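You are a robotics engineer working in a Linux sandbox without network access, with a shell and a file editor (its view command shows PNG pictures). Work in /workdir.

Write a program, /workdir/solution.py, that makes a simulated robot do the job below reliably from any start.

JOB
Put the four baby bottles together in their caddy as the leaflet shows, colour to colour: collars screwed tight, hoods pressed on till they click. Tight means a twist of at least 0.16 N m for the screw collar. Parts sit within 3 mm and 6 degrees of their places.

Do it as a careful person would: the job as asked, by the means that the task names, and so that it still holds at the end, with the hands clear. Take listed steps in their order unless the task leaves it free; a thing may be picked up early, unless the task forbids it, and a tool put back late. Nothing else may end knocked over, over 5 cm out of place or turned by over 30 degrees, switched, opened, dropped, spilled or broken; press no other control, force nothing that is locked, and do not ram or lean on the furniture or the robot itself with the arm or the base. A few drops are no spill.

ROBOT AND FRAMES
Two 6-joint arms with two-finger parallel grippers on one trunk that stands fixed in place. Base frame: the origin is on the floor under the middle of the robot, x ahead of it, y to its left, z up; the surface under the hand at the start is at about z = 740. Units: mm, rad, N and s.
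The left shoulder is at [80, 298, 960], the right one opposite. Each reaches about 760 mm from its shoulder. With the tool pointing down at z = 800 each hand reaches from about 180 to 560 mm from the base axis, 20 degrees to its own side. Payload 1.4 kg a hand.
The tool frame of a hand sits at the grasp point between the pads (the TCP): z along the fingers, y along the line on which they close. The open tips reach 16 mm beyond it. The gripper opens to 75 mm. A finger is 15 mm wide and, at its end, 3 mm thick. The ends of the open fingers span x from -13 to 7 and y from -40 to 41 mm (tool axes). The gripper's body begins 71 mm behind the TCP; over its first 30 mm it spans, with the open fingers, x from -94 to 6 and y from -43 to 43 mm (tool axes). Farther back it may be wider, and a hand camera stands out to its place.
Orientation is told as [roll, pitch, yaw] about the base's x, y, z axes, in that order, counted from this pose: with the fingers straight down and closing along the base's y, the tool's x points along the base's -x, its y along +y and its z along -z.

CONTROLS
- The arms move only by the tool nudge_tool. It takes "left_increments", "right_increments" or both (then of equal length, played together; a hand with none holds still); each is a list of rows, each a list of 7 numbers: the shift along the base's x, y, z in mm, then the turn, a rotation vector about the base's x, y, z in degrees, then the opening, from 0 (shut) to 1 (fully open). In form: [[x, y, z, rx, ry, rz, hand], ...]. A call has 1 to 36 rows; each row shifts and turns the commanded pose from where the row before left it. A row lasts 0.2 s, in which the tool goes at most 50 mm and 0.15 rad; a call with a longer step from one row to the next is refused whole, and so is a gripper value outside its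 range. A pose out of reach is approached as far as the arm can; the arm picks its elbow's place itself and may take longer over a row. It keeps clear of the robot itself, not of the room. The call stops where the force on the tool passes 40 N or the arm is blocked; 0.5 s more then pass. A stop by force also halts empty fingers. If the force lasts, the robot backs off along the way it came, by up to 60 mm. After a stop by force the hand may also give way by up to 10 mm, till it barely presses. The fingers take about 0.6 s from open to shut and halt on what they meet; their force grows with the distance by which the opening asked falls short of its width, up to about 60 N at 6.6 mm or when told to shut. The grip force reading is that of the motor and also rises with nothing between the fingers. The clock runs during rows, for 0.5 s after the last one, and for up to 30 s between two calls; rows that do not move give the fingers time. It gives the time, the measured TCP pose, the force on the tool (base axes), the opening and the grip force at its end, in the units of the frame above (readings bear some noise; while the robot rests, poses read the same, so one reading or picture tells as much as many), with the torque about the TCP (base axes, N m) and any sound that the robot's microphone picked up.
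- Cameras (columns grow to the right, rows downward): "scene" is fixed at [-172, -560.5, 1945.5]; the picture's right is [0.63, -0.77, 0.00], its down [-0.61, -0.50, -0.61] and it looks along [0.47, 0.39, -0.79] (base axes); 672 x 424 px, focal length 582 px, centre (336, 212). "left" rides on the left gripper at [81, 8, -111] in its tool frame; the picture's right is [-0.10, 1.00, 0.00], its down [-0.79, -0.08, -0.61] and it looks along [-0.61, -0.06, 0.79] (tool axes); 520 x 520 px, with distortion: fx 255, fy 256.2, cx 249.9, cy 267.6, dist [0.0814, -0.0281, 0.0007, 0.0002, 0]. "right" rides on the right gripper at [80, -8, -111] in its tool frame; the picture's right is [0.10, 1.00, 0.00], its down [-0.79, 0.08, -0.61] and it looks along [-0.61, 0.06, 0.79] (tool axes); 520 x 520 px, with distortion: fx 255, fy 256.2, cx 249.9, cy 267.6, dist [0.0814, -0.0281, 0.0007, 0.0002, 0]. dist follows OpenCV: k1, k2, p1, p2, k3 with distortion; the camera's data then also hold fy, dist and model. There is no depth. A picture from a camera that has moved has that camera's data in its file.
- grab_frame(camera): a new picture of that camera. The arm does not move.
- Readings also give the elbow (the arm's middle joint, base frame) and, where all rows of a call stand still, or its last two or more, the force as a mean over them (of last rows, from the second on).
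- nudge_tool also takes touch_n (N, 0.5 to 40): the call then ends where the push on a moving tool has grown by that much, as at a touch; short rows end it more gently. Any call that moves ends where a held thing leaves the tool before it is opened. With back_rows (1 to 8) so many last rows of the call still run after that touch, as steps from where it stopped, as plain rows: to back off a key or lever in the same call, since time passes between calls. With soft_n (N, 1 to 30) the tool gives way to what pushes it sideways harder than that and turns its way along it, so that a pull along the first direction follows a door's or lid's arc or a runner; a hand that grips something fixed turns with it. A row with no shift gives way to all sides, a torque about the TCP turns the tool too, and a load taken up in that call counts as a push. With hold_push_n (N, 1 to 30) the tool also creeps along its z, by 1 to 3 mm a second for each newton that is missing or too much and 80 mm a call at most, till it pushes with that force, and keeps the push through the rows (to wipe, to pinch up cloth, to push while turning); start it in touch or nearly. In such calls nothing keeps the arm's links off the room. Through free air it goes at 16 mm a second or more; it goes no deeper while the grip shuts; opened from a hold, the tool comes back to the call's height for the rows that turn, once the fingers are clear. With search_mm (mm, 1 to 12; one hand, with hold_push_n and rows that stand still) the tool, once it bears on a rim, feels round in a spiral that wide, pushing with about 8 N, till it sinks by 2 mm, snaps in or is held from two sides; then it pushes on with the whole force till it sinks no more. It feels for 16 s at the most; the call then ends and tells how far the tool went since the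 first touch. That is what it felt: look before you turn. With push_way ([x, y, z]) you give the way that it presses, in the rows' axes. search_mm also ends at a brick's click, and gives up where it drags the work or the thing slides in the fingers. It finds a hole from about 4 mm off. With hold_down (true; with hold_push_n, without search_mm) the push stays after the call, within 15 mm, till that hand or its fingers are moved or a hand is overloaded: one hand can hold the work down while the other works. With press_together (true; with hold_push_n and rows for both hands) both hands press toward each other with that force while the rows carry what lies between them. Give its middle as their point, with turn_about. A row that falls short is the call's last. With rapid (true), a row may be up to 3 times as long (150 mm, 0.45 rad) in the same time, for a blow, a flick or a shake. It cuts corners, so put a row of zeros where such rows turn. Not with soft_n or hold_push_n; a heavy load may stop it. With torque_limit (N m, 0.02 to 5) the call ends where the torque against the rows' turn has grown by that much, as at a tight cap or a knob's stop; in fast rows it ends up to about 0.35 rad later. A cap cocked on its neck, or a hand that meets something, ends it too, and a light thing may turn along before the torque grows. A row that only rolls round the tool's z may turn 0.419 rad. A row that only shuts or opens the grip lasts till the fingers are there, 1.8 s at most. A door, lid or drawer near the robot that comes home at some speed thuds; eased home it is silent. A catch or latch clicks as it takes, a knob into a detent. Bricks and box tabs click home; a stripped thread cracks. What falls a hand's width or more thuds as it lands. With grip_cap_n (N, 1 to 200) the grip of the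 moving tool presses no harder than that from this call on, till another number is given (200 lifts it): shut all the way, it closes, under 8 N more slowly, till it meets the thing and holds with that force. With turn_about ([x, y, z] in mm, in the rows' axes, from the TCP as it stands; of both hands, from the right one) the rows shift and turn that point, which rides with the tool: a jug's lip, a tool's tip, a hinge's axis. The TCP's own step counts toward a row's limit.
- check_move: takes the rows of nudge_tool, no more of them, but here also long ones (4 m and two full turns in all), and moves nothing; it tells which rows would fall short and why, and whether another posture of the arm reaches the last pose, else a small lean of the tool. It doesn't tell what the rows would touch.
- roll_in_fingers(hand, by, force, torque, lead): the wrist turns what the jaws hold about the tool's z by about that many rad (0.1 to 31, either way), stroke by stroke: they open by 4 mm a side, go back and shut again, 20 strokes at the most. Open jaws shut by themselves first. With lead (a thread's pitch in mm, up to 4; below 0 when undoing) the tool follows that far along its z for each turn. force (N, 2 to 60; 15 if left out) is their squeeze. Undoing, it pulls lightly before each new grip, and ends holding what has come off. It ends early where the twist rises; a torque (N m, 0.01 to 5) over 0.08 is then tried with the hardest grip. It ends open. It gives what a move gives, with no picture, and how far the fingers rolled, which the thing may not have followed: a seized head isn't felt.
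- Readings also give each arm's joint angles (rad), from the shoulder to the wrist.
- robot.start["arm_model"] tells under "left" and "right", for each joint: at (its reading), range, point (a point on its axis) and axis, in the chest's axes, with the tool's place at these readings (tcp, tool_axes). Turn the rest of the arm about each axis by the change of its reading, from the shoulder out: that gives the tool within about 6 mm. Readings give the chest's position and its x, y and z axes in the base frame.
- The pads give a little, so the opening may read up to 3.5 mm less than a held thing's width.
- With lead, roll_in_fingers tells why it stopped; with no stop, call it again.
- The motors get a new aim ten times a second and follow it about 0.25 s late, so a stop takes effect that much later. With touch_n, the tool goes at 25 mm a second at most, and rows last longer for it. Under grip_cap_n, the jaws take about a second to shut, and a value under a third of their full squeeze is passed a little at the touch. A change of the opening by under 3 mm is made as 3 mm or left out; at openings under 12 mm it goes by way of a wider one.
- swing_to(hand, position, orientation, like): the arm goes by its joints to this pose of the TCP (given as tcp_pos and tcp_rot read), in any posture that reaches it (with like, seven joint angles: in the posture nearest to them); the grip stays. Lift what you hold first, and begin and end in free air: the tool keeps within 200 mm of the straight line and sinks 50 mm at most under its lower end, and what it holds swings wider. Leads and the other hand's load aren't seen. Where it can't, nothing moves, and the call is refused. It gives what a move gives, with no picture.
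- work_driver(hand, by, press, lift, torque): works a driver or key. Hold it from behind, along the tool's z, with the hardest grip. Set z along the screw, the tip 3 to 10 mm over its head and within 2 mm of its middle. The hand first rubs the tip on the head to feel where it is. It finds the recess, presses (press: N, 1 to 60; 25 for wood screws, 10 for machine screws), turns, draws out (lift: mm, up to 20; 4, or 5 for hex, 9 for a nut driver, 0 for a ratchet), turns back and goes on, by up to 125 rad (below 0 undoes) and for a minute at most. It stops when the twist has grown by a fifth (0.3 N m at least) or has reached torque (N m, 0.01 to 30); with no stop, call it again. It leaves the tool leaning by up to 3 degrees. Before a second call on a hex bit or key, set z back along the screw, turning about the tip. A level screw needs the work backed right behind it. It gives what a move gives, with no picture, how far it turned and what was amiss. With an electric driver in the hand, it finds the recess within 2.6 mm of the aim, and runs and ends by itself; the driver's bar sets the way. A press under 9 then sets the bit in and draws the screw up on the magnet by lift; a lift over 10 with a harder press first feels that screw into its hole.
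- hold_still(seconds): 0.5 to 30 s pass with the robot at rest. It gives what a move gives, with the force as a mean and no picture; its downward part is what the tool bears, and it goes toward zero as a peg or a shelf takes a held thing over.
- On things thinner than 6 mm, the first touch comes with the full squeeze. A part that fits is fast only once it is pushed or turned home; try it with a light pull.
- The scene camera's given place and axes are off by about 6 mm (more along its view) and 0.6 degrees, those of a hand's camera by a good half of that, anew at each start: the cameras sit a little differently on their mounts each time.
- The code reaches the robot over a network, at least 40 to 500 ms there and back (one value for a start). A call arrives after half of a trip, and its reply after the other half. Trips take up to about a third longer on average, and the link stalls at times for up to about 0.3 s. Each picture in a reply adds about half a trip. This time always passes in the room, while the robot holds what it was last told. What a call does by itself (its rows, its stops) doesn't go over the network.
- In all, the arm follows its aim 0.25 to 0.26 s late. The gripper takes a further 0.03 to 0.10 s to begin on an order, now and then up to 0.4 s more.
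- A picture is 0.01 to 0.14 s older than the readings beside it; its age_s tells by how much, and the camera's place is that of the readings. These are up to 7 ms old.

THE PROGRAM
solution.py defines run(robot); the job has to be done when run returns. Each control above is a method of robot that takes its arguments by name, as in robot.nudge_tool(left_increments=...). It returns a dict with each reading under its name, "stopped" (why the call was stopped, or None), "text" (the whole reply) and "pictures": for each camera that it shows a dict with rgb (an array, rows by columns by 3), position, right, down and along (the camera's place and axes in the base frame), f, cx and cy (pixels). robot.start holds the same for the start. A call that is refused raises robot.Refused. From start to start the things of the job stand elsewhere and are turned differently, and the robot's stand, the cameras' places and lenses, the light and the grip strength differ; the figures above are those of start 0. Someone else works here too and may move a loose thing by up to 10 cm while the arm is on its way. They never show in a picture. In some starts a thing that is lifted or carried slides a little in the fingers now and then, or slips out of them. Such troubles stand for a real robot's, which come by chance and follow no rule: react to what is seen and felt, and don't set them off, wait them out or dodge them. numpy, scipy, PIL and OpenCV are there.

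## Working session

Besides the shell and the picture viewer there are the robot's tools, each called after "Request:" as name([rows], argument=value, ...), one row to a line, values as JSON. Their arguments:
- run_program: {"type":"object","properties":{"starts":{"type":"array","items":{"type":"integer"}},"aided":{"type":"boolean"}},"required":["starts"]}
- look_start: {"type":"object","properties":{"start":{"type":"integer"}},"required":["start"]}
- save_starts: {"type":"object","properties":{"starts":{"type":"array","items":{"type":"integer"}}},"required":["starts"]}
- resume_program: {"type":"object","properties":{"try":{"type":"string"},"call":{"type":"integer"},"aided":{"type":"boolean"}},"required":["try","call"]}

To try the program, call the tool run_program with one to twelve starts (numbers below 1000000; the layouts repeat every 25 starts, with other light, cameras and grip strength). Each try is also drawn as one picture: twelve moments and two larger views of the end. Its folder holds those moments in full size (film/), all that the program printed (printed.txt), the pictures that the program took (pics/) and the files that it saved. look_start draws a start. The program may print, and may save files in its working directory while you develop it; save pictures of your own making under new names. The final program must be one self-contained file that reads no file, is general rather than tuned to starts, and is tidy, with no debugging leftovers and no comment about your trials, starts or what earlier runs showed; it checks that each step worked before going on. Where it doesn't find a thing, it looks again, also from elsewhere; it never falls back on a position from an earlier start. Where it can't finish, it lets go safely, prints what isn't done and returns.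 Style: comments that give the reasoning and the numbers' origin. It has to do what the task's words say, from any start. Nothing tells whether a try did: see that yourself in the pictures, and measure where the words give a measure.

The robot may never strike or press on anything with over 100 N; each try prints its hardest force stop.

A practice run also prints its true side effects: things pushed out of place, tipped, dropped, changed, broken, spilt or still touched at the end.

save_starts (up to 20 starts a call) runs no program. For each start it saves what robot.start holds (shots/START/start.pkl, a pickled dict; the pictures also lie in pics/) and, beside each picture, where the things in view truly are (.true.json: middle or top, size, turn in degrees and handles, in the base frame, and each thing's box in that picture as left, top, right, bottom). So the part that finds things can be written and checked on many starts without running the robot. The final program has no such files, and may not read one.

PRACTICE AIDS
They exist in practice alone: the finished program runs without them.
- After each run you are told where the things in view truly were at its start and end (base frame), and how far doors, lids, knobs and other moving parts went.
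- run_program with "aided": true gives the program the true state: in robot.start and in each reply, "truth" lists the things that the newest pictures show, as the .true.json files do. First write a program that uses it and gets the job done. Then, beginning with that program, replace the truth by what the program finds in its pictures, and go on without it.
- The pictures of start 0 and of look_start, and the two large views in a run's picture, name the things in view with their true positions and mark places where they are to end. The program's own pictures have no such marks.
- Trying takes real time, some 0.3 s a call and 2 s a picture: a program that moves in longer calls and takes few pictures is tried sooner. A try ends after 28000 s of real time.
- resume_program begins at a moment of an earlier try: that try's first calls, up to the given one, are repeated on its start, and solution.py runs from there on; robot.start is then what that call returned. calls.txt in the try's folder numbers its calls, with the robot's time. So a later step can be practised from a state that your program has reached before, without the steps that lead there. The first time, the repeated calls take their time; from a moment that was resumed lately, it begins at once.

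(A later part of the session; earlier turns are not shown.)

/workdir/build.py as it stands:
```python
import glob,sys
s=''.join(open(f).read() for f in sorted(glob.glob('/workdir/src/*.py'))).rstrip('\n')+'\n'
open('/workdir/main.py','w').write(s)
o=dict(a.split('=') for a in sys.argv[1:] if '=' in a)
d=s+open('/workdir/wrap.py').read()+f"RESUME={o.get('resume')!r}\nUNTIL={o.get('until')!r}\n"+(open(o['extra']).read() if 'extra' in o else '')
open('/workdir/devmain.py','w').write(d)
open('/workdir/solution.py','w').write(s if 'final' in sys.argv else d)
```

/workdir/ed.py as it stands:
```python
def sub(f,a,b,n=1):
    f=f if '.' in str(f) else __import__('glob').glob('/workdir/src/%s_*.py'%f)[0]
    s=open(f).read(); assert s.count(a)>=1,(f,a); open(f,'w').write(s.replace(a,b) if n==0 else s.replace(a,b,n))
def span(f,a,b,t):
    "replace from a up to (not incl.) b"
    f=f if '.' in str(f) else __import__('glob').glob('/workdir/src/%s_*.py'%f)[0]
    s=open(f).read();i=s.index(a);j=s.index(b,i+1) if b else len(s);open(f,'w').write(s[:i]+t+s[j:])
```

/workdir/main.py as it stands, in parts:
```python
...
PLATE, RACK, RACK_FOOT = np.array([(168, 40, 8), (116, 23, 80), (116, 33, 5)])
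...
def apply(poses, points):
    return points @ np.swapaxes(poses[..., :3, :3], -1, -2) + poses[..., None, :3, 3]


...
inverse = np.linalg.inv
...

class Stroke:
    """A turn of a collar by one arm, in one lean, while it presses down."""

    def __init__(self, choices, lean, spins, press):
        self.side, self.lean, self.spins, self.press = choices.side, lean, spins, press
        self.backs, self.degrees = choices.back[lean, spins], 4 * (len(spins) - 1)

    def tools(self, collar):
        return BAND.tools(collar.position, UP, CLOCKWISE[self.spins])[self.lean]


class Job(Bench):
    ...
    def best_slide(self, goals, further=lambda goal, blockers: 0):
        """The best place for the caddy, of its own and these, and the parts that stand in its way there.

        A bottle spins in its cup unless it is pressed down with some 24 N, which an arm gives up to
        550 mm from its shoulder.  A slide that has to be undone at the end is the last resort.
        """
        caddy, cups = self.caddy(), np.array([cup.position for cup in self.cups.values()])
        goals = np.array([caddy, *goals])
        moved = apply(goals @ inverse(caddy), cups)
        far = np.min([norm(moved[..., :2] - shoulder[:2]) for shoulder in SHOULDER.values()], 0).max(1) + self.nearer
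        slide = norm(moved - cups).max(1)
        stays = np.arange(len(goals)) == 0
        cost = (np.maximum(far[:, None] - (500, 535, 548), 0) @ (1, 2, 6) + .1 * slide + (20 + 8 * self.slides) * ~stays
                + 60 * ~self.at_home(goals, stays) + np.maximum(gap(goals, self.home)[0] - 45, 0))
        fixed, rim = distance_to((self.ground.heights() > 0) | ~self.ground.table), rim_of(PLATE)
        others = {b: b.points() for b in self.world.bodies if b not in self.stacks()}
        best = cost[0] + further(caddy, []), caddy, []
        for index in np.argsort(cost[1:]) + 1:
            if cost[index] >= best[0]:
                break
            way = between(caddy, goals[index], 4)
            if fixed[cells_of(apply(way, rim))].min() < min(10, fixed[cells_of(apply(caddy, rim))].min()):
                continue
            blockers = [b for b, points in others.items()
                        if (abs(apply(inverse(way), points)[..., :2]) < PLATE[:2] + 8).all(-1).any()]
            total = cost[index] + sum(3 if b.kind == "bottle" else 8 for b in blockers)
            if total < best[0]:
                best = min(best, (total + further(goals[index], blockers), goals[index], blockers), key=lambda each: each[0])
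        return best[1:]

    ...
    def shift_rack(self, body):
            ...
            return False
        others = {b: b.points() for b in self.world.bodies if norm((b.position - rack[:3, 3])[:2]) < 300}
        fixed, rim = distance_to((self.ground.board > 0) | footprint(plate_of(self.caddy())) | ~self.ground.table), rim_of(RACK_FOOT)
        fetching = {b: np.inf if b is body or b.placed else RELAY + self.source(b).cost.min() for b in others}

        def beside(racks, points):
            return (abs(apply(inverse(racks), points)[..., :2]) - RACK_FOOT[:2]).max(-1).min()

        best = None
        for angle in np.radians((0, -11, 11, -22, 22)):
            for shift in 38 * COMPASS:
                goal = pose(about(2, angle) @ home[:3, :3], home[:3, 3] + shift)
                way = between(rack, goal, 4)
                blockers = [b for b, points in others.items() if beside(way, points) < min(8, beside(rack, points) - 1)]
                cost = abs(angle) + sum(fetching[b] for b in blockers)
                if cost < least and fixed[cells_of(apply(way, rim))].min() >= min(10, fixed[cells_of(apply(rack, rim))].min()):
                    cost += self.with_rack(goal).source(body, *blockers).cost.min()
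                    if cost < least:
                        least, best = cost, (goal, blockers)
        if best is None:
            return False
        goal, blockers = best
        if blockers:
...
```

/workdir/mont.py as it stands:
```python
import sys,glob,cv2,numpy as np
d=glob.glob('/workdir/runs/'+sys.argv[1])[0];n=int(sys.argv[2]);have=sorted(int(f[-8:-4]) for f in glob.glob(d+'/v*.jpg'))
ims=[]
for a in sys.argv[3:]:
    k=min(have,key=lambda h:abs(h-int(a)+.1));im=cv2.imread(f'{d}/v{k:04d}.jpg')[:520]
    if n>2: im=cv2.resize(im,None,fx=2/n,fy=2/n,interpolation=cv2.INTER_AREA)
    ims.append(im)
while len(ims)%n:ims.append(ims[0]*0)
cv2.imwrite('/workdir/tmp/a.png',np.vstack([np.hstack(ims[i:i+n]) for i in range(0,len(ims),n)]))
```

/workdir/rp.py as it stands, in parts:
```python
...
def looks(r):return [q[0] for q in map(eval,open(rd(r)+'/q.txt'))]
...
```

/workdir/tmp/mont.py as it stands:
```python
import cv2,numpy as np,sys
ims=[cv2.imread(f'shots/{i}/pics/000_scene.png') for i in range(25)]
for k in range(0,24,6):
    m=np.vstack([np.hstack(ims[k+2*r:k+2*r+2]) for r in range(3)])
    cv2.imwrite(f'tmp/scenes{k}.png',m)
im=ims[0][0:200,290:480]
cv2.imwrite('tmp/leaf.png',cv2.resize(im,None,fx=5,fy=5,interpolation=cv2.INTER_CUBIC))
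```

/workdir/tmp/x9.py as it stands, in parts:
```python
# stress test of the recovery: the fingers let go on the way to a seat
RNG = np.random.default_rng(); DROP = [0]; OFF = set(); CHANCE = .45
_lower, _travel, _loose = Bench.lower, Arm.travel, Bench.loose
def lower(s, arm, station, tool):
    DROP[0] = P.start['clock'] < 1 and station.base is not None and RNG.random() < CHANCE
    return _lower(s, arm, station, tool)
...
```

Request:
run_program(starts=[61,62,63,64,67,69], aided=true)

```text
start 61: the program ran to its end; ended at 1737 s after 716 calls; force stops 0; side effects: none; picture: runs/067_start61/film.png
truly, at the start (base frame, mm): bottle caddy middle [574.0, 129.0, 756.0], turned -93.0 degrees; baby bottle middle [412.0, 385.0, 790.0], turned 55.0 degrees; vent tube middle [579.0, -98.0, 753.0], turned 25.0 degrees; teat middle [464.0, 29.0, 760.0], turned -103.0 degrees; baby bottle middle [455.0, 234.0, 790.0], turned -141.0 degrees; vent tube middle [487.0, -250.0, 753.0], turned 104.0 degrees; teat middle [380.0, 57.0, 760.0], turned -121.0 degrees; baby bottle middle [526.0, 406.0, 790.0], turned 5.0 degrees; vent tube middle [499.0, -369.0, 753.0], turned -84.0 degrees; teat middle [675.0, 73.0, 760.0], turned 171.0 degrees; baby bottle middle [653.0, 550.0, 790.0], turned 51.0 degrees; vent tube middle [693.0, -302.0, 753.0], turned -26.0 degrees; teat middle [696.0, -135.0, 760.0], turned -140.0 degrees; screw collar middle [380.0, -58.0, 749.0], turned -66.0 degrees; bottle hood middle [451.0, 141.0, 764.0], turned 90.0 degrees; screw collar middle [624.0, -201.0, 749.0], turned 3.0 degrees
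truly, at the end (base frame, mm): bottle caddy middle [532.0, 135.0, 756.0], turned -108.0 degrees; baby bottle middle [571.0, 252.0, 798.0], turned 128.0 degrees; vent tube middle [544.0, 174.0, 816.0], turned 41.0 degrees; teat middle [345.0, 3.0, 760.0], turned -111.0 degrees; baby bottle middle [545.0, 174.0, 798.0], turned 24.0 degrees; vent tube middle [572.0, 252.0, 816.0], turned -71.0 degrees; teat middle [380.0, 57.0, 760.0], turned -121.0 degrees; baby bottle middle [518.0, 97.0, 798.0], turned -151.0 degrees; vent tube middle [493.0, 19.0, 816.0], turned 140.0 degrees; teat middle [675.0, 73.0, 760.0], turned 171.0 degrees; baby bottle middle [493.0, 18.0, 798.0], turned 14.0 degrees; vent tube middle [519.0, 98.0, 816.0], turned 112.0 degrees; teat middle [696.0, -135.0, 760.0], turned -140.0 degrees; screw collar middle [380.0, -58.0, 749.0], turned -66.0 degrees; bottle hood middle [451.0, 141.0, 764.0], turned 90.0 degrees; screw collar middle [624.0, -201.0, 749.0], turned 3.0 degrees
END calls 716 clock 1736 real 938 wait 713

start 62: the program ran to its end; ended at 1368 s after 602 calls; force stops 0; side effects: none; picture: runs/067_start62/film.png
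truly, at the start (base frame, mm): bottle caddy middle [482.0, -90.0, 756.0], turned -90.0 degrees; baby bottle middle [360.0, -39.0, 790.0], turned -79.0 degrees; vent tube middle [544.0, -555.0, 753.0], turned -76.0 degrees; teat middle [272.0, -315.0, 760.0], turned -85.0 degrees; baby bottle middle [355.0, 74.0, 790.0], turned -128.0 degrees; vent tube middle [456.0, -559.0, 753.0], turned -66.0 degrees; teat middle [541.0, -379.0, 760.0], turned 64.0 degrees; baby bottle middle [674.0, 293.0, 790.0], turned 121.0 degrees; vent tube middle [341.0, -315.0, 753.0], turned 74.0 degrees; teat middle [398.0, -237.0, 760.0], turned 39.0 degrees; baby bottle middle [402.0, 231.0, 790.0], turned 36.0 degrees; vent tube middle [267.0, -540.0, 753.0], turned -174.0 degrees; teat middle [593.0, -269.0, 760.0], turned 96.0 degrees; screw collar middle [253.0, -389.0, 749.0], turned -17.0 degrees; bottle hood middle [292.0, 360.0, 764.0], turned -180.0 degrees; screw collar middle [261.0, -33.0, 749.0], turned 122.0 degrees
truly, at the end (base frame, mm): bottle caddy middle [482.0, -90.0, 756.0], turned -90.0 degrees; baby bottle middle [481.0, 33.0, 798.0], turned -22.0 degrees; vent tube middle [482.0, -130.0, 816.0], turned 10.0 degrees; teat middle [272.0, -315.0, 760.0], turned -85.0 degrees; baby bottle middle [482.0, -49.0, 798.0], turned 66.0 degrees; vent tube middle [522.0, -133.0, 759.0], turned -166.0 degrees; teat middle [541.0, -379.0, 760.0], turned 64.0 degrees; baby bottle middle [481.0, -130.0, 798.0], turned 60.0 degrees; vent tube middle [482.0, -50.0, 816.0], turned 1.0 degrees; teat middle [398.0, -237.0, 760.0], turned 39.0 degrees; baby bottle middle [483.0, -213.0, 798.0], turned -5.0 degrees; vent tube middle [481.0, 32.0, 816.0], turned -59.0 degrees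; teat middle [611.0, -274.0, 760.0], turned 94.0 degrees; screw collar middle [253.0, -389.0, 749.0], turned -17.0 degrees; bottle hood middle [292.0, 360.0, 764.0], turned -180.0 degrees; screw collar middle [259.0, -31.0, 749.0], turned 121.0 degrees
FAILED 602 there is no way to bring the blue vent
END calls 602 clock 1367 real 886 wait 572

start 63: the program ran to its end; ended at 1022 s after 443 calls; force stops 0; side effects: none; picture: runs/067_start63/film.png
truly, at the start (base frame, mm): bottle caddy middle [547.0, 109.0, 756.0], turned 80.0 degrees; baby bottle middle [733.0, 399.0, 790.0], turned -177.0 degrees; vent tube middle [269.0, 44.0, 753.0], turned -15.0 degrees; teat middle [381.0, 239.0, 760.0], turned -2.0 degrees; baby bottle middle [326.0, 145.0, 790.0], turned -89.0 degrees; vent tube middle [592.0, -221.0, 755.0], turned 171.0 degrees; teat middle [473.0, -109.0, 760.0], turned 47.0 degrees; baby bottle middle [505.0, 577.0, 790.0], turned -142.0 degrees; vent tube middle [440.0, -362.0, 753.0], turned 118.0 degrees; teat middle [301.0, -366.0, 760.0], turned -178.0 degrees; baby bottle middle [427.0, 377.0, 790.0], turned -75.0 degrees; vent tube middle [611.0, -379.0, 753.0], turned -131.0 degrees; teat middle [664.0, -194.0, 760.0], turned 178.0 degrees; screw collar middle [315.0, -236.0, 749.0], turned 78.0 degrees; bottle hood middle [550.0, 433.0, 764.0], turned 28.0 degrees; screw collar middle [400.0, -184.0, 749.0], turned 95.0 degrees
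truly, at the end (base frame, mm): bottle caddy middle [506.0, 107.0, 756.0], turned 73.0 degrees; baby bottle middle [471.0, -12.0, 798.0], turned 151.0 degrees; vent tube middle [494.0, 68.0, 816.0], turned 65.0 degrees; teat middle [381.0, 239.0, 760.0], turned -3.0 degrees; baby bottle middle [494.0, 68.0, 798.0], turned -89.0 degrees; vent tube middle [517.0, 148.0, 816.0], turned 148.0 degrees; teat middle [473.0, -109.0, 760.0], turned 47.0 degrees; baby bottle middle [517.0, 147.0, 798.0], turned 130.0 degrees; vent tube middle [472.0, -11.0, 816.0], turned 107.0 degrees; teat middle [301.0, -366.0, 760.0], turned -178.0 degrees; baby bottle middle [541.0, 225.0, 798.0], turned -90.0 degrees; vent tube middle [542.0, 225.0, 816.0], turned -47.0 degrees; teat middle [664.0, -194.0, 760.0], turned 178.0 degrees; screw collar middle [315.0, -236.0, 749.0], turned 78.0 degrees; bottle hood middle [550.0, 433.0, 764.0], turned 28.0 degrees; screw collar middle [400.0, -184.0, 749.0], turned 95.0 degrees
END calls 443 clock 1021 real 574 wait 440

start 64: the program ran to its end; ended at 1415 s after 716 calls; force stops 0; side effects: none; picture: runs/067_start64/film.png
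truly, at the start (base frame, mm): bottle caddy middle [583.0, -7.0, 756.0], turned -96.0 degrees; baby bottle middle [715.0, 451.0, 790.0], turned 17.0 degrees; vent tube middle [729.0, -264.0, 753.0], turned -22.0 degrees; teat middle [609.0, -223.0, 760.0], turned -53.0 degrees; baby bottle middle [497.0, 272.0, 790.0], turned -48.0 degrees; vent tube middle [600.0, -318.0, 753.0], turned 110.0 degrees; teat middle [360.0, -283.0, 760.0], turned 180.0 degrees; baby bottle middle [665.0, 262.0, 790.0], turned -123.0 degrees; vent tube middle [434.0, -481.0, 753.0], turned -118.0 degrees; teat middle [540.0, -229.0, 760.0], turned -102.0 degrees; baby bottle middle [355.0, 71.0, 790.0], turned 20.0 degrees; vent tube middle [548.0, -451.0, 753.0], turned -42.0 degrees; teat middle [621.0, -460.0, 760.0], turned -87.0 degrees; screw collar middle [464.0, -20.0, 749.0], turned -41.0 degrees; bottle hood middle [445.0, 405.0, 764.0], turned -99.0 degrees; screw collar middle [442.0, -294.0, 749.0], turned 88.0 degrees
truly, at the end (base frame, mm): bottle caddy middle [517.0, 1.0, 756.0], turned -96.0 degrees; baby bottle middle [531.0, 123.0, 798.0], turned -40.0 degrees; vent tube middle [506.0, -121.0, 816.0], turned 143.0 degrees; teat middle [609.0, -223.0, 760.0], turned -53.0 degrees; baby bottle middle [522.0, 42.0, 798.0], turned -22.0 degrees; vent tube middle [513.0, -40.0, 816.0], turned 139.0 degrees; teat middle [360.0, -283.0, 760.0], turned 180.0 degrees; baby bottle middle [512.0, -40.0, 798.0], turned -136.0 degrees; vent tube middle [532.0, 123.0, 816.0], turned -102.0 degrees; baby bottle middle [506.0, -121.0, 798.0], turned -18.0 degrees; vent tube middle [521.0, 42.0, 816.0], turned 132.0 degrees; teat middle [621.0, -460.0, 760.0], turned -87.0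 degrees; screw collar middle [366.0, 240.0, 749.0], turned 94.0 degrees; bottle hood middle [445.0, 405.0, 764.0], turned -99.0 degrees; screw collar middle [442.0, -294.0, 749.0], turned 88.0 degrees; bottle hood middle [403.0, 321.0, 764.0], turned 114.0 degrees
END calls 716 clock 1414 real 880 wait 675

start 67: the program ran to its end; ended at 1165 s after 556 calls; force stops 0; side effects: none; picture: runs/067_start67/film.png
truly, at the start (base frame, mm): bottle caddy middle [501.0, 48.0, 756.0], turned -96.0 degrees; baby bottle middle [643.0, 516.0, 790.0], turned 146.0 degrees; vent tube middle [518.0, -271.0, 753.0], turned -123.0 degrees; teat middle [655.0, -177.0, 760.0], turned 166.0 degrees; baby bottle middle [378.0, 219.0, 790.0], turned 178.0 degrees; vent tube middle [415.0, -219.0, 753.0], turned -31.0 degrees; teat middle [392.0, 132.0, 760.0], turned -7.0 degrees; baby bottle middle [445.0, 418.0, 790.0], turned 140.0 degrees; vent tube middle [613.0, -316.0, 753.0], turned 50.0 degrees; teat middle [424.0, -410.0, 760.0], turned 90.0 degrees; baby bottle middle [444.0, 548.0, 790.0], turned -82.0 degrees; vent tube middle [315.0, -164.0, 753.0], turned -62.0 degrees; teat middle [601.0, -16.0, 760.0], turned 89.0 degrees; screw collar middle [301.0, -307.0, 749.0], turned 101.0 degrees; bottle hood middle [262.0, 240.0, 764.0], turned -137.0 degrees; screw collar middle [740.0, -179.0, 749.0], turned -20.0 degrees
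truly, at the end (base frame, mm): bottle caddy middle [476.0, 34.0, 756.0], turned -96.0 degrees; baby bottle middle [489.0, 158.0, 798.0], turned 114.0 degrees; vent tube middle [463.0, -87.0, 816.0], turned 69.0 degrees; teat middle [655.0, -177.0, 760.0], turned 166.0 degrees; baby bottle middle [480.0, 75.0, 798.0], turned 178.0 degrees; vent tube middle [479.0, 75.0, 816.0], turned -19.0 degrees; teat middle [392.0, 132.0, 760.0], turned -7.0 degrees; baby bottle middle [471.0, -5.0, 798.0], turned 72.0 degrees; vent tube middle [489.0, 159.0, 816.0], turned 153.0 degrees; teat middle [424.0, -410.0, 760.0], turned 90.0 degrees; baby bottle middle [463.0, -87.0, 798.0], turned 141.0 degrees; teat middle [601.0, -16.0, 760.0], turned 89.0 degrees; screw collar middle [740.0, -179.0, 749.0], turned -20.0 degrees; bottle hood middle [421.0, 312.0, 764.0], turned -103.0 degrees; screw collar middle [301.0, -81.0, 749.0], turned -33.0 degrees; bottle hood middle [334.0, 407.0, 764.0], turned -36.0 degrees
END calls 556 clock 1165 real 671 wait 509

start 69: the program ran to its end; ended at 1480 s after 719 calls; force stops 0; side effects: none; picture: runs/067_start69/film.png
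truly, at the start (base frame, mm): bottle caddy middle [476.0, -91.0, 756.0], turned -89.0 degrees; baby bottle middle [519.0, 135.0, 790.0], turned 79.0 degrees; vent tube middle [270.0, -513.0, 753.0], turned -152.0 degrees; teat middle [561.0, -34.0, 760.0], turned -109.0 degrees; baby bottle middle [521.0, 231.0, 790.0], turned 26.0 degrees; vent tube middle [371.0, -387.0, 753.0], turned -135.0 degrees; teat middle [638.0, -319.0, 760.0], turned -25.0 degrees; baby bottle middle [305.0, 93.0, 790.0], turned 110.0 degrees; vent tube middle [593.0, -495.0, 753.0], turned 62.0 degrees; teat middle [386.0, -106.0, 760.0], turned 58.0 degrees; baby bottle middle [631.0, 338.0, 790.0], turned 176.0 degrees; vent tube middle [569.0, -586.0, 753.0], turned -168.0 degrees; teat middle [640.0, -403.0, 760.0], turned 135.0 degrees; screw collar middle [249.0, -389.0, 749.0], turned 39.0 degrees; bottle hood middle [426.0, 159.0, 764.0], turned -6.0 degrees; screw collar middle [473.0, -565.0, 749.0], turned -112.0 degrees
truly, at the end (base frame, mm): bottle caddy middle [476.0, -91.0, 756.0], turned -89.0 degrees; baby bottle middle [475.0, 32.0, 798.0], turned 74.0 degrees; vent tube middle [475.0, 32.0, 816.0], turned 56.0 degrees; teat middle [561.0, -34.0, 760.0], turned -109.0 degrees; baby bottle middle [475.0, -50.0, 798.0], turned -12.0 degrees; vent tube middle [476.0, -52.0, 816.0], turned 134.0 degrees; teat middle [638.0, -319.0, 760.0], turned -25.0 degrees; baby bottle middle [477.0, -131.0, 798.0], turned 71.0 degrees; vent tube middle [478.0, -215.0, 816.0], turned 12.0 degrees; teat middle [399.0, -108.0, 760.0], turned 56.0 degrees; baby bottle middle [478.0, -214.0, 798.0], turned 47.0 degrees; vent tube middle [477.0, -132.0, 816.0], turned 148.0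 degrees; teat middle [640.0, -403.0, 760.0], turned 135.0 degrees; screw collar middle [249.0, -389.0, 749.0], turned 39.0 degrees; bottle hood middle [426.0, 159.0, 764.0], turned -6.0 degrees; screw collar middle [473.0, -565.0, 749.0], turned -112.0 degrees
END calls 719 clock 1480 real 894 wait 631
```

```bash
cd /workdir; for s in 61 62 63 64 67 69; do echo == $s; W=110 ./lg 067_start$s 0 9999 'TROUBLE|END|DROP|Giving' | grep -v 'snap\|torque\|dropped' | cut -c1-110; done
```

```text
== 61
 99 214 DROP pink bottle [527.8 179.7 883.1]
 148 346 DROP yellow bottle [530.2 369.9 881.1]
 253 617 DROP yellow bottle [485.6 235. 887.2]
 376 895 DROP pink bottle [541.9 170. 866.]
 422 1006 DROP blue vent [497.6 -10.9 964.9]
 506 1207 TROUBLE the left arm stopped: stopped in row 6 (left hand): the held thing left the tool; the comman
 527 1254 DROP blue vent [544.7 175.2 972.8]
 634 1548 TROUBLE the left arm stopped: stopped in row 7 (left hand): the held thing left the tool; the comman
 675 1648 DROP blue vent [478.1 278.2 949.5]
 716 1736 END
== 62
 55 112 DROP pink bottle [433.5 3.4 878.7]
 79 159 DROP pink bottle [416.4 -18.3 942.5]
 117 279 TROUBLE the left arm stopped: out of reach
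 199 459 DROP teal bottle [487.2 31.6 868.5]
 296 671 DROP blue vent [538.9 -124.2 963.7]
 330 753 DROP blue vent [542.4 -321.1 934.6]
 350 795 DROP blue vent [391.3 -396.1 926.5]
 397 889 DROP blue vent [494.5 -234.6 967.8]
 411 918 TROUBLE the caddy is not where it was
 429 955 TROUBLE the caddy was not found again
 446 993 DROP blue vent [544.4 -216.8 949.3]
 468 1036 DROP blue vent [424.4 -166.7 949.7]
 510 1126 DROP blue vent [418.7 99.2 917.9]
 594 1319 TROUBLE there is no way to bring the blue vent
 598 1344 TROUBLE there is no way to bring the blue vent
 602 1367 TROUBLE there is no way to bring the blue vent
 602 1367 END
== 63
 286 619 DROP blue vent [375.2 99.1 917.5]
 330 724 DROP blue vent [521.8 137.4 969.3]
 403 916 DROP blue vent [544.9 219.6 973.8]
 443 1021 END
== 64
 150 279 DROP pink bottle [540.9 86.5 878.8]
 233 446 TROUBLE the left arm stopped: stopped in row 6 (left hand): the held thing left the tool; the command
 269 526 TROUBLE the yellow bottle is not where it was
 315 611 DROP teal bottle [545.3 134.7 877.8]
 370 723 DROP blue vent [558.6 -200.1 965.3]
 682 1354 DROP blue vent [408.5 169.7 922.4]
 716 1414 END
== 67
 70 143 TROUBLE the pink bottle is not where it was
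 126 251 DROP purple bottle [563.7 195.3 953.1]
 194 394 DROP teal bottle [611.8 304.5 887.3]
 244 495 DROP blue vent [463.1 -94.4 1003.9]
 312 643 DROP blue vent [464.6 -95. 971.3]
 403 836 DROP blue vent [453.6 -201.5 967.6]
 556 1165 END
== 69
 59 118 DROP yellow bottle [471.5 -135.1 871.4]
 83 164 DROP teal bottle [464.7 29.9 863.4]
 145 276 DROP purple bottle [521.3 -145.8 965.]
 213 432 DROP purple bottle [349.4 95.2 948.1]
 255 512 DROP purple bottle [472.6 -218.9 890.3]
 306 605 DROP blue vent [459. -161.5 972.6]
 326 645 DROP blue vent [460.4 -65.7 966.8]
 391 786 DROP blue vent [465.8 -52.3 968.]
 442 903 TROUBLE the right arm stopped: out of reach
 456 927 DROP blue vent [519.3 -493.7 922.1]
 593 1222 TROUBLE a place is out of reach
 622 1289 TROUBLE the hand does not get to the blue vent
 660 1361 DROP blue vent [421.8 -32.4 982.9]
 719 1480 END
```

```bash
cd /workdir; W=190 ./lg 067_start62 575 602 '' | cut -c1-190 | tail -n 12; ./py mont.py 067_start62 3 $(./py -c "
from rp import *
print(*[n for n in looks('067_start62') if n>585][:6])")
```

```text
 598 1344 look r n7
 598 1344 TROUBLE there is no way to bring the blue vent
 598 1344 == fit vent real 862 wait 566
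 598 1344 search
 598 1344 make_room blue vent [540.8 -167.7 760.7] t81 s25
 598 1344 inspect [540.8 -167.7 760.7]
 600 1364 look r n4
 602 1367 look r n4
 602 1367 TROUBLE there is no way to bring the blue vent
 602 1367 FAILED there is no way to bring the blue vent
 602 1367 == fit vent real 886 wait 572
 602 1367 END
```

View /workdir/tmp/a.png

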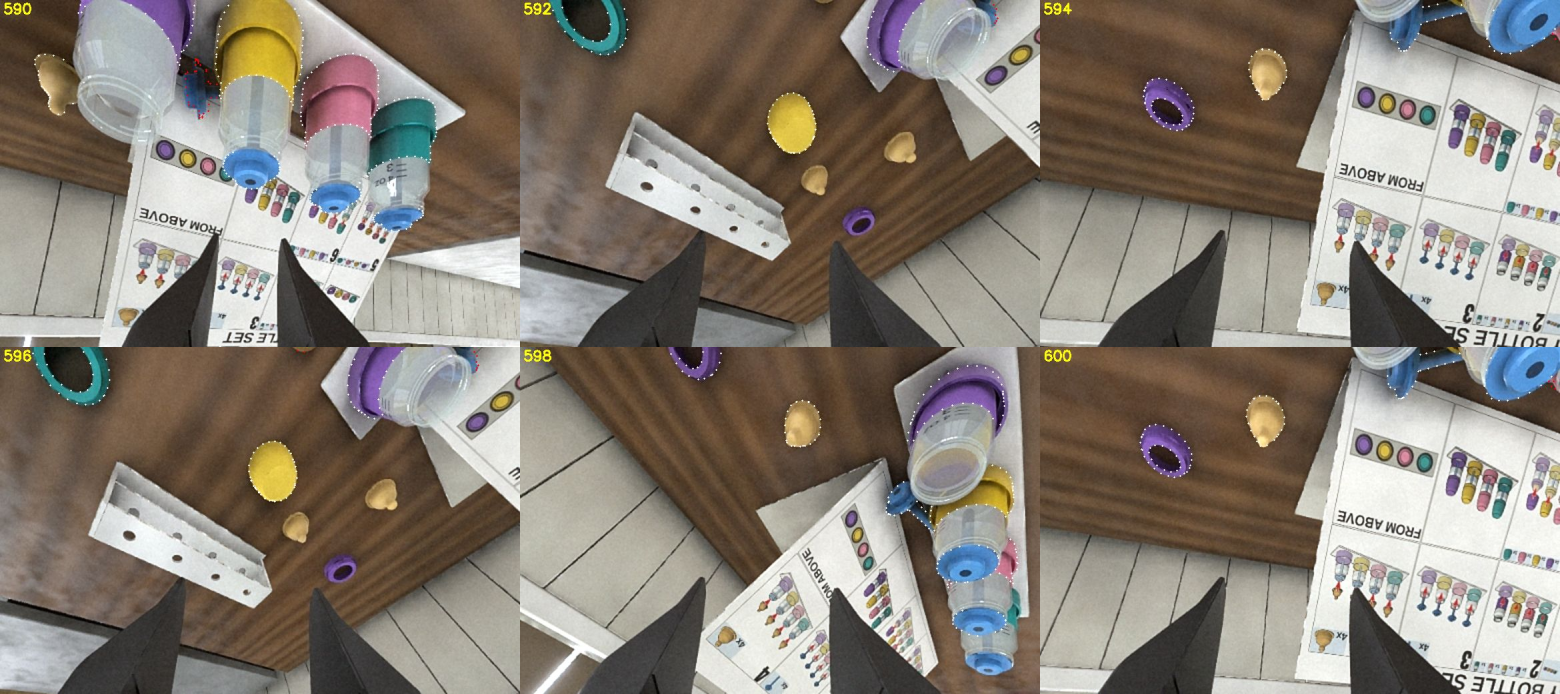

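```bash
cd /workdir; cat > tmp/e.py <<'E'
from ed import *
sub(8,'''            blockers = [b for b, points in others.items()
                        if (abs(apply(inverse(way), points)[..., :2]) < PLATE[:2] + 8).all(-1).any()]
''','''            blockers = in_the_way(others, PLATE, caddy, way)
''')
sub(8,'''
        def beside(racks, points):
            return (abs(apply(inverse(racks), points)[..., :2]) - RACK_FOOT[:2]).max(-1).min()

        best = None
''','''        best = None
''')
sub(8,'''                blockers = [b for b, points in others.items() if beside(way, points) < min(8, beside(rack, points) - 1)]
''','''                blockers = in_the_way(others, RACK_FOOT, rack, way)
''')
sub(8,'''class Stroke:''','''def in_the_way(bodies, size, start, way):
    """The bodies (given with their points) that a base of this size comes nearer to, and within 8 mm of."""
    def beside(poses, points):
        return (abs(apply(inverse(poses), points)[..., :2]) - size[:2]).max(-1).min()

    return [body for body, points in bodies.items() if beside(way, points) < min(8, beside(start, points) - 1)]


class Stroke:''')
E
./py tmp/e.py; ls runs/067_start62/ck05*  | tail -n 4; python3 build.py resume=067_start62:590 until=teat; sed -n '/^def run/,$p' wrap.py | head -30
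```

```text
runs/067_start62/ck0565.pk
runs/067_start62/ck0590.pk
runs/067_start62/ck0594.pk
runs/067_start62/ck0598.pk
def run(robot):
    global P, T0, QLOG
    T0 = time.time(); QLOG = open('q.txt', 'w', buffering=1)
    pick = None
    if RESUME and robot.start['clock'] > 1:
        def off(f):
            j = restore(f)
            return sum(norm(a.q - np.delete(np.array(robot.start[k + '_joint angles']), 2)) for k, a in j.arms.items())
        pick = min(('/workdir/runs/%s/ck%04d.pk' % (r.split(':')[0], int(r.split(':')[1])) for r in RESUME.split(',')), key=off)
    P = Proxy(robot, int(pick[-7:-3]) if pick else 0); install()
    if pick:
        job = restore(pick, P); Job.survey = lambda s: None; Job.__init__ = lambda s, *a: vars(s).update(vars(job))
        if job.cups: Job.find_all = lambda s: True
    if UNTIL:
        f = Job.fit
        def fit(s, kind):
            if kind == UNTIL: raise KeyboardInterrupt
            return f(s, kind)
        Job.fit = fit
    try: plain_run(P)
    except KeyboardInterrupt: pass
    except Exception: traceback.print_exc(file=P.log); print(traceback.format_exc()[-600:])
    L('END'); print('END calls', P.n, 'clock', round(P.clock), 'real', round(time.time() - T0), 'wait', round(P.wait))
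```

Request:
resume_program(try="067_start62", call=590, aided=true)

```text
start 62: the program ran to its end; ended at 1546 s after 97 calls; force stops 0; side effects: none; picture: runs/068_start62/film.png
truly, at the start (base frame, mm): bottle caddy middle [482.0, -90.0, 756.0], turned -90.0 degrees; baby bottle middle [360.0, -39.0, 790.0], turned -79.0 degrees; vent tube middle [544.0, -555.0, 753.0], turned -76.0 degrees; teat middle [272.0, -315.0, 760.0], turned -85.0 degrees; baby bottle middle [355.0, 74.0, 790.0], turned -128.0 degrees; vent tube middle [456.0, -559.0, 753.0], turned -66.0 degrees; teat middle [541.0, -379.0, 760.0], turned 64.0 degrees; baby bottle middle [674.0, 293.0, 790.0], turned 121.0 degrees; vent tube middle [341.0, -315.0, 753.0], turned 74.0 degrees; teat middle [398.0, -237.0, 760.0], turned 39.0 degrees; baby bottle middle [402.0, 231.0, 790.0], turned 36.0 degrees; vent tube middle [267.0, -540.0, 753.0], turned -174.0 degrees; teat middle [593.0, -269.0, 760.0], turned 96.0 degrees; screw collar middle [253.0, -389.0, 749.0], turned -17.0 degrees; bottle hood middle [292.0, 360.0, 764.0], turned -180.0 degrees; screw collar middle [261.0, -33.0, 749.0], turned 122.0 degrees
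truly, at the end (base frame, mm): bottle caddy middle [455.0, -77.0, 756.0], turned -95.0 degrees; baby bottle middle [467.0, 45.0, 798.0], turned -28.0 degrees; vent tube middle [450.0, -117.0, 816.0], turned 12.0 degrees; teat middle [272.0, -315.0, 760.0], turned -85.0 degrees; baby bottle middle [459.0, -37.0, 798.0], turned 60.0 degrees; vent tube middle [445.0, -200.0, 816.0], turned 26.0 degrees; teat middle [541.0, -379.0, 760.0], turned 64.0 degrees; baby bottle middle [450.0, -117.0, 798.0], turned 62.0 degrees; vent tube middle [459.0, -37.0, 816.0], turned -5.0 degrees; teat middle [345.0, 64.0, 760.0], turned 158.0 degrees; baby bottle middle [445.0, -200.0, 798.0], turned -10.0 degrees; vent tube middle [467.0, 44.0, 816.0], turned -65.0 degrees; teat middle [611.0, -274.0, 760.0], turned 94.0 degrees; screw collar middle [253.0, -389.0, 749.0], turned -17.0 degrees; bottle hood middle [292.0, 360.0, 764.0], turned -180.0 degrees; screw collar middle [259.0, -31.0, 749.0], turned 121.0 degrees
END calls 687 clock 1546 real 191 wait 113
```

```bash
cd /workdir; sed "s/station.base is not None and RNG/station.base is not None and arm.load.body.kind == 'teat' and RNG/; s/CHANCE = .45/CHANCE = .55/" tmp/x9.py > tmp/x10.py; python3 build.py extra=tmp/x10.py; cp -r src src069
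```

```text
(no output)
```

Request:
run_program(starts=[70,73,74,86,87,88], aided=true)

```text
start 70: the program ran to its end; ended at 1571 s after 780 calls; force stops 0; side effects: none; picture: runs/069_start70/film.png
truly, at the start (base frame, mm): bottle caddy middle [510.0, 30.0, 756.0], turned -78.0 degrees; baby bottle middle [275.0, 57.0, 790.0], turned 11.0 degrees; vent tube middle [361.0, -182.0, 753.0], turned -74.0 degrees; teat middle [676.0, -353.0, 760.0], turned 166.0 degrees; baby bottle middle [717.0, 361.0, 790.0], turned 33.0 degrees; vent tube middle [358.0, -120.0, 753.0], turned 140.0 degrees; teat middle [688.0, -261.0, 760.0], turned 162.0 degrees; baby bottle middle [451.0, 332.0, 790.0], turned -150.0 degrees; vent tube middle [417.0, -480.0, 753.0], turned 63.0 degrees; teat middle [594.0, -201.0, 760.0], turned 20.0 degrees; baby bottle middle [566.0, 426.0, 790.0], turned -40.0 degrees; vent tube middle [341.0, -259.0, 753.0], turned 72.0 degrees; teat middle [505.0, -207.0, 760.0], turned 160.0 degrees; screw collar middle [247.0, -228.0, 749.0], turned 87.0 degrees; bottle hood middle [429.0, 435.0, 764.0], turned 67.0 degrees; screw collar middle [280.0, -104.0, 749.0], turned -5.0 degrees
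truly, at the end (base frame, mm): bottle caddy middle [503.0, 22.0, 756.0], turned -87.0 degrees; baby bottle middle [496.0, 144.0, 798.0], turned 35.0 degrees; vent tube middle [505.0, -18.0, 816.0], turned 43.0 degrees; baby bottle middle [501.0, 61.0, 798.0], turned 30.0 degrees; vent tube middle [509.0, -101.0, 816.0], turned 67.0 degrees; teat middle [506.0, -18.0, 870.0], turned -168.0 degrees; baby bottle middle [505.0, -18.0, 798.0], turned 166.0 degrees; vent tube middle [497.0, 144.0, 816.0], turned 127.0 degrees; teat middle [498.0, 145.0, 870.0], turned 30.0 degrees; baby bottle middle [508.0, -101.0, 798.0], turned -93.0 degrees; vent tube middle [500.0, 60.0, 816.0], turned 70.0 degrees; teat middle [510.0, -101.0, 870.0], turned -124.0 degrees; screw collar middle [247.0, -228.0, 749.0], turned 87.0 degrees; bottle hood middle [429.0, 435.0, 764.0], turned 67.0 degrees; screw collar middle [280.0, -104.0, 749.0], turned -5.0 degrees; screw collar middle [275.0, -437.0, 749.0], turned 10.0 degrees
FAILED 754 the tan teat is in the way and cannot be moved
FAILED 754 the tan teat is in the way and cannot be moved
FAILED 754 the tan teat is in the way and cannot be moved
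FAILED 754 the tan teat is in the way and cannot be moved
END calls 780 clock 1571 real 1115 wait 808

start 73: the program ran to its end; ended at 3026 s after 1472 calls; force stops 0; side effects: none; picture: runs/069_start73/film.png
truly, at the start (base frame, mm): bottle caddy middle [495.0, -60.0, 756.0], turned -90.0 degrees; baby bottle middle [437.0, 441.0, 790.0], turned 33.0 degrees; vent tube middle [385.0, -490.0, 755.0], turned -18.0 degrees; teat middle [570.0, -314.0, 760.0], turned 133.0 degrees; baby bottle middle [332.0, 184.0, 790.0], turned 67.0 degrees; vent tube middle [479.0, -332.0, 753.0], turned 10.0 degrees; teat middle [662.0, -380.0, 760.0], turned -2.0 degrees; baby bottle middle [718.0, 350.0, 790.0], turned -166.0 degrees; vent tube middle [353.0, -316.0, 753.0], turned 58.0 degrees; teat middle [521.0, -509.0, 760.0], turned 94.0 degrees; baby bottle middle [455.0, 180.0, 790.0], turned 167.0 degrees; vent tube middle [598.0, -434.0, 753.0], turned -5.0 degrees; teat middle [607.0, -126.0, 760.0], turned 118.0 degrees; screw collar middle [279.0, -107.0, 749.0], turned -165.0 degrees; bottle hood middle [405.0, 274.0, 764.0], turned 94.0 degrees; screw collar middle [260.0, -441.0, 749.0], turned -30.0 degrees
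truly, at the end (base frame, mm): bottle caddy middle [495.0, -60.0, 756.0], turned -90.0 degrees; baby bottle middle [496.0, 62.0, 798.0], turned 178.0 degrees; baby bottle middle [495.0, -18.0, 798.0], turned 83.0 degrees; vent tube middle [493.0, -183.0, 816.0], turned 85.0 degrees; baby bottle middle [495.0, -101.0, 798.0], turned -126.0 degrees; baby bottle middle [493.0, -184.0, 798.0], turned 166.0 degrees; screw collar middle [496.0, 62.0, 846.0], turned -163.0 degrees; bottle hood middle [496.0, 62.0, 873.0], turned 64.0 degrees; screw collar middle [495.0, -18.0, 846.0], turned -16.0 degrees; bottle hood middle [496.0, -18.0, 874.0], turned 116.0 degrees; screw collar middle [495.0, -101.0, 846.0], turned 101.0 degrees; bottle hood middle [495.0, -101.0, 873.0], turned 61.0 degrees; screw collar middle [493.0, -184.0, 846.0], turned 119.0 degrees; bottle hood middle [493.0, -184.0, 873.0], turned 13.0 degrees; drying stand middle [472.0, -425.0, 780.0], turned -90.0 degrees
END calls 1472 clock 3026 real 1965 wait 1732

start 74: the program ran to its end; ended at 9591 s after 4276 calls; force stops 0; side effects: db teat3 on the floor; picture: runs/069_start74/film.png
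truly, at the start (base frame, mm): bottle caddy middle [582.0, 60.0, 756.0], turned -90.0 degrees; baby bottle middle [355.0, 279.0, 790.0], turned -166.0 degrees; vent tube middle [308.0, -314.0, 750.0], turned 70.0 degrees; teat middle [608.0, -435.0, 760.0], turned -90.0 degrees; baby bottle middle [452.0, 168.0, 790.0], turned -146.0 degrees; vent tube middle [495.0, -325.0, 794.0], turned -90.0 degrees; teat middle [482.0, -76.0, 760.0], turned -173.0 degrees; baby bottle middle [454.0, 274.0, 790.0], turned 6.0 degrees; vent tube middle [705.0, -52.0, 758.0], turned -90.0 degrees; teat middle [679.0, 122.0, 760.0], turned 94.0 degrees; baby bottle middle [631.0, 402.0, 790.0], turned -150.0 degrees; vent tube middle [674.0, -225.0, 753.0], turned 97.0 degrees; teat middle [402.0, -34.0, 760.0], turned 139.0 degrees; screw collar middle [492.0, -483.0, 749.0], turned -87.0 degrees; bottle hood middle [741.0, 433.0, 764.0], turned 95.0 degrees; screw collar middle [546.0, -163.0, 749.0], turned 75.0 degrees
truly, at the end (base frame, mm): bottle caddy middle [537.0, 81.0, 756.0], turned -105.0 degrees; baby bottle middle [570.0, 200.0, 798.0], turned -64.0 degrees; baby bottle middle [549.0, 121.0, 798.0], turned -160.0 degrees; baby bottle middle [528.0, 41.0, 798.0], turned 151.0 degrees; vent tube middle [528.0, 40.0, 816.0], turned -89.0 degrees; baby bottle middle [507.0, -37.0, 798.0], turned -137.0 degrees; vent tube middle [570.0, 200.0, 816.0], turned -144.0 degrees; teat middle [295.0, -123.0, 12.0], turned 115.0 degrees; screw collar middle [570.0, 200.0, 846.0], turned -61.0 degrees; bottle hood middle [570.0, 200.0, 873.0], turned 80.0 degrees; screw collar middle [546.0, -163.0, 749.0], turned 75.0 degrees; screw collar middle [528.0, 41.0, 846.0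], turned 61.0 degrees; bottle hood middle [528.0, 41.0, 873.0], turned 166.0 degrees; screw collar middle [507.0, -37.0, 846.0], turned -73.0 degrees; bottle hood middle [507.0, -37.0, 873.0], turned 148.0 degrees; drying stand middle [522.0, -325.0, 780.0], turned -90.0 degrees
FAILED 3390 the blue vent cannot be put there as it lies in the fingers
END calls 4276 clock 9591 real 5337 wait 4526

start 86: the program ran to its end; ended at 2644 s after 1300 calls; force stops 0; side effects: none; picture: runs/069_start86/film.png
truly, at the start (base frame, mm): bottle caddy middle [574.0, 130.0, 756.0], turned -93.0 degrees; baby bottle middle [412.0, 385.0, 790.0], turned 55.0 degrees; vent tube middle [579.0, -97.0, 753.0], turned 25.0 degrees; teat middle [464.0, 29.0, 760.0], turned -103.0 degrees; baby bottle middle [455.0, 234.0, 790.0], turned -141.0 degrees; vent tube middle [487.0, -250.0, 753.0], turned 104.0 degrees; teat middle [380.0, 57.0, 760.0], turned -121.0 degrees; baby bottle middle [526.0, 407.0, 790.0], turned 5.0 degrees; vent tube middle [499.0, -369.0, 753.0], turned -84.0 degrees; teat middle [675.0, 73.0, 760.0], turned 171.0 degrees; baby bottle middle [653.0, 550.0, 790.0], turned 51.0 degrees; vent tube middle [693.0, -301.0, 753.0], turned -26.0 degrees; teat middle [696.0, -134.0, 760.0], turned -140.0 degrees; screw collar middle [380.0, -58.0, 749.0], turned -66.0 degrees; bottle hood middle [451.0, 141.0, 764.0], turned 90.0 degrees; screw collar middle [624.0, -201.0, 749.0], turned 3.0 degrees
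truly, at the end (base frame, mm): bottle caddy middle [532.0, 137.0, 756.0], turned -108.0 degrees; baby bottle middle [573.0, 254.0, 798.0], turned 115.0 degrees; vent tube middle [546.0, 175.0, 816.0], turned 73.0 degrees; baby bottle middle [546.0, 175.0, 798.0], turned -99.0 degrees; vent tube middle [573.0, 254.0, 816.0], turned 147.0 degrees; baby bottle middle [520.0, 98.0, 798.0], turned 21.0 degrees; vent tube middle [520.0, 97.0, 816.0], turned 155.0 degrees; screw collar middle [573.0, 254.0, 846.0], turned -147.0 degrees; bottle hood middle [573.0, 254.0, 873.0], turned 90.0 degrees; screw collar middle [546.0, 175.0, 846.0], turned -64.0 degrees; bottle hood middle [546.0, 175.0, 873.0], turned 170.0 degrees; screw collar middle [520.0, 98.0, 846.0], turned 73.0 degrees; bottle hood middle [520.0, 98.0, 873.0], turned -10.0 degrees; drying stand middle [519.0, -318.0, 780.0], turned -85.0 degrees
END calls 1300 clock 2644 real 1808 wait 1603

start 87: the program ran to its end; ended at 2192 s after 1059 calls; force stops 0; side effects: none; picture: runs/069_start87/film.png
truly, at the start (base frame, mm): bottle caddy middle [482.0, -90.0, 756.0], turned -90.0 degrees; baby bottle middle [360.0, -39.0, 790.0], turned -79.0 degrees; vent tube middle [544.0, -555.0, 753.0], turned -76.0 degrees; teat middle [272.0, -315.0, 760.0], turned -85.0 degrees; baby bottle middle [355.0, 74.0, 790.0], turned -128.0 degrees; vent tube middle [456.0, -559.0, 753.0], turned -66.0 degrees; teat middle [541.0, -379.0, 760.0], turned 64.0 degrees; baby bottle middle [674.0, 293.0, 790.0], turned 121.0 degrees; vent tube middle [341.0, -315.0, 753.0], turned 74.0 degrees; teat middle [398.0, -237.0, 760.0], turned 39.0 degrees; baby bottle middle [402.0, 231.0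, 790.0], turned 36.0 degrees; vent tube middle [267.0, -540.0, 753.0], turned -174.0 degrees; teat middle [593.0, -269.0, 760.0], turned 96.0 degrees; screw collar middle [253.0, -389.0, 749.0], turned -17.0 degrees; bottle hood middle [292.0, 360.0, 764.0], turned -180.0 degrees; screw collar middle [261.0, -33.0, 749.0], turned 122.0 degrees
truly, at the end (base frame, mm): bottle caddy middle [482.0, -90.0, 756.0], turned -90.0 degrees; baby bottle middle [483.0, 32.0, 798.0], turned -10.0 degrees; vent tube middle [480.0, -132.0, 816.0], turned 94.0 degrees; baby bottle middle [482.0, -49.0, 798.0], turned -13.0 degrees; baby bottle middle [481.0, -132.0, 798.0], turned 122.0 degrees; vent tube middle [481.0, -49.0, 816.0], turned -105.0 degrees; baby bottle middle [480.0, -214.0, 798.0], turned 40.0 degrees; screw collar middle [483.0, 32.0, 846.0], turned -156.0 degrees; bottle hood middle [483.0, 32.0, 874.0], turned 75.0 degrees; screw collar middle [482.0, -49.0, 846.0], turned 61.0 degrees; bottle hood middle [482.0, -49.0, 873.0], turned -141.0 degrees; screw collar middle [481.0, -132.0, 846.0], turned -9.0 degrees; bottle hood middle [481.0, -132.0, 873.0], turned -45.0 degrees; screw collar middle [480.0, -214.0, 846.0], turned 59.0 degrees; bottle hood middle [480.0, -214.0, 873.0], turned 120.0 degrees; drying stand middle [422.0, -475.0, 780.0], turned -90.0 degrees
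END calls 1059 clock 2192 real 1549 wait 1368

start 88: the program ran to its end; ended at 2942 s after 1389 calls; force stops 0; side effects: none; picture: runs/069_start88/film.png
truly, at the start (base frame, mm): bottle caddy middle [547.0, 109.0, 756.0], turned 80.0 degrees; baby bottle middle [733.0, 399.0, 790.0], turned -177.0 degrees; vent tube middle [269.0, 44.0, 753.0], turned -15.0 degrees; teat middle [381.0, 239.0, 760.0], turned -2.0 degrees; baby bottle middle [326.0, 145.0, 790.0], turned -89.0 degrees; vent tube middle [592.0, -221.0, 755.0], turned 171.0 degrees; teat middle [473.0, -109.0, 760.0], turned 47.0 degrees; baby bottle middle [505.0, 577.0, 790.0], turned -142.0 degrees; vent tube middle [440.0, -362.0, 753.0], turned 118.0 degrees; teat middle [301.0, -366.0, 760.0], turned -178.0 degrees; baby bottle middle [427.0, 377.0, 790.0], turned -75.0 degrees; vent tube middle [611.0, -379.0, 753.0], turned -131.0 degrees; teat middle [664.0, -194.0, 760.0], turned 178.0 degrees; screw collar middle [315.0, -236.0, 749.0], turned 78.0 degrees; bottle hood middle [550.0, 433.0, 764.0], turned 28.0 degrees; screw collar middle [400.0, -184.0, 749.0], turned 95.0 degrees
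truly, at the end (base frame, mm): bottle caddy middle [507.0, 107.0, 756.0], turned 73.0 degrees; baby bottle middle [472.0, -10.0, 798.0], turned 173.0 degrees; vent tube middle [496.0, 68.0, 816.0], turned 112.0 degrees; baby bottle middle [496.0, 68.0, 798.0], turned -40.0 degrees; vent tube middle [521.0, 146.0, 816.0], turned -138.0 degrees; baby bottle middle [521.0, 146.0, 798.0], turned -172.0 degrees; vent tube middle [471.0, -9.0, 816.0], turned 176.0 degrees; baby bottle middle [545.0, 224.0, 798.0], turned -53.0 degrees; vent tube middle [545.0, 223.0, 816.0], turned 150.0 degrees; screw collar middle [472.0, -10.0, 846.0], turned 16.0 degrees; bottle hood middle [472.0, -10.0, 873.0], turned -2.0 degrees; screw collar middle [496.0, 68.0, 846.0], turned 13.0 degrees; bottle hood middle [496.0, 68.0, 873.0], turned -149.0 degrees; screw collar middle [521.0, 146.0, 846.0], turned -176.0 degrees; bottle hood middle [521.0, 145.0, 874.0], turned 36.0 degrees; screw collar middle [545.0, 224.0, 846.0], turned 58.0 degrees
END calls 1389 clock 2942 real 2055 wait 1826
```

```bash
cd /workdir; for s in 70 73 86 87 88; do echo == $s; W=110 ./lg 069_start$s 0 9999 'TROUBLE|END|DROP|Giving' | grep -v 'snap\|torque\|dropped' | cut -c1-110 | uniq -f2 -c | head -20; done; echo == 74;  W=110 ./lg 069_start74 0 9999 'TROUBLE|END|DROP|Giving' | grep -v 'snap\|torque\|dropped' | cut -c1-110 | uniq -f2 -c | head -50
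```

```text
== 70
      1  69 123 TROUBLE the teal bottle is not where it was
      1  402 761 DROP tan teat [516.9 -197.2 901.4]
      1  428 810 DROP tan teat [475.1 -33.6 915.6]
      1  471 919 DROP tan teat [348.8 6.5 900.4]
      1  495 974 DROP tan teat [487.5 133.7 919.]
      1  557 1092 DROP tan teat [478.8 -114.3 925.8]
      1  580 1134 DROP tan teat [596.7 -79.4 904.8]
      1  600 1169 DROP tan teat [509.7 6. 915.9]
      1  680 1319 TROUBLE the tan teat is not where it was
      1  717 1405 TROUBLE a teat is missing
     34  754 1496 TROUBLE the tan teat is in the way and cannot be moved
      1  780 1571 END
== 73
      1  57 126 TROUBLE the teal bottle is not where it was
      1  108 224 TROUBLE a place is out of reach
      1  445 909 DROP tan teat [486.1 -102.8 914.]
      1  495 1042 DROP tan teat [540.2 -296.2 930.]
      1  515 1078 DROP tan teat [526.7 -289.6 922.9]
      1  535 1116 DROP tan teat [488.2 -183.8 916.6]
      1  614 1276 DROP tan teat [492.5 -106. 929.7]
      1  634 1312 DROP tan teat [519.2 -120. 926.6]
      1 1472 3026 END
== 86
      1  518 1055 DROP tan teat [636.4 -77.8 902.8]
      1 1300 2644 END
== 87
      1  276 560 DROP tan teat [548.3 -383.5 893.2]
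      1  296 599 DROP tan teat [495.6 -151.1 922.]
      1  419 864 DROP tan teat [401.7 -239.5 910.9]
      1 1059 2192 END
== 88
      1  383 808 DROP tan teat [536.3 223.3 901.6]
      1  432 908 DROP tan teat [363.8 -327.6 887.6]
      1  537 1121 DROP tan teat [592. -63.1 922.7]
      1  558 1164 DROP tan teat [495.7 63.9 906.9]
      1 1094 2324 TROUBLE the yellow collar does not go down on its seat
      1 1389 2942 END
== 74
      1  541 1177 TROUBLE the blue vent does not go down on its seat
      1  547 1193 TROUBLE the left arm stopped: something is in the way
      1  549 1198 TROUBLE the left arm stopped: stopped in row 5 (left hand): the held thing left the tool; the comman
      1  701 1537 TROUBLE the blue vent cannot be put there as it lies in the fingers
      1  733 1612 TROUBLE the right arm stopped: something is in the way
      1 1030 2279 TROUBLE the blue vent cannot be put there as it lies in the fingers
      1 3225 7277 TROUBLE the left arm stopped: stopped in row 4 (left hand): the held thing left the tool; the comman
      2 3281 7394 TROUBLE the blue vent cannot be put there as it lies in the fingers
      1 3414 7668 DROP tan teat [406.1 -43.7 927.2]
      1 3481 7817 DROP tan teat [447.2 -5.9 922.2]
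      1 3543 7964 TROUBLE the left arm stopped: something is in the way
      1 3622 8117 DROP tan teat [580.2 232.8 918.]
      1 3638 8150 DROP tan teat [477.6 26.8 920.2]
      1 3658 8189 DROP tan teat [570.2 192. 913.3]
      1 4276 9591 END
```

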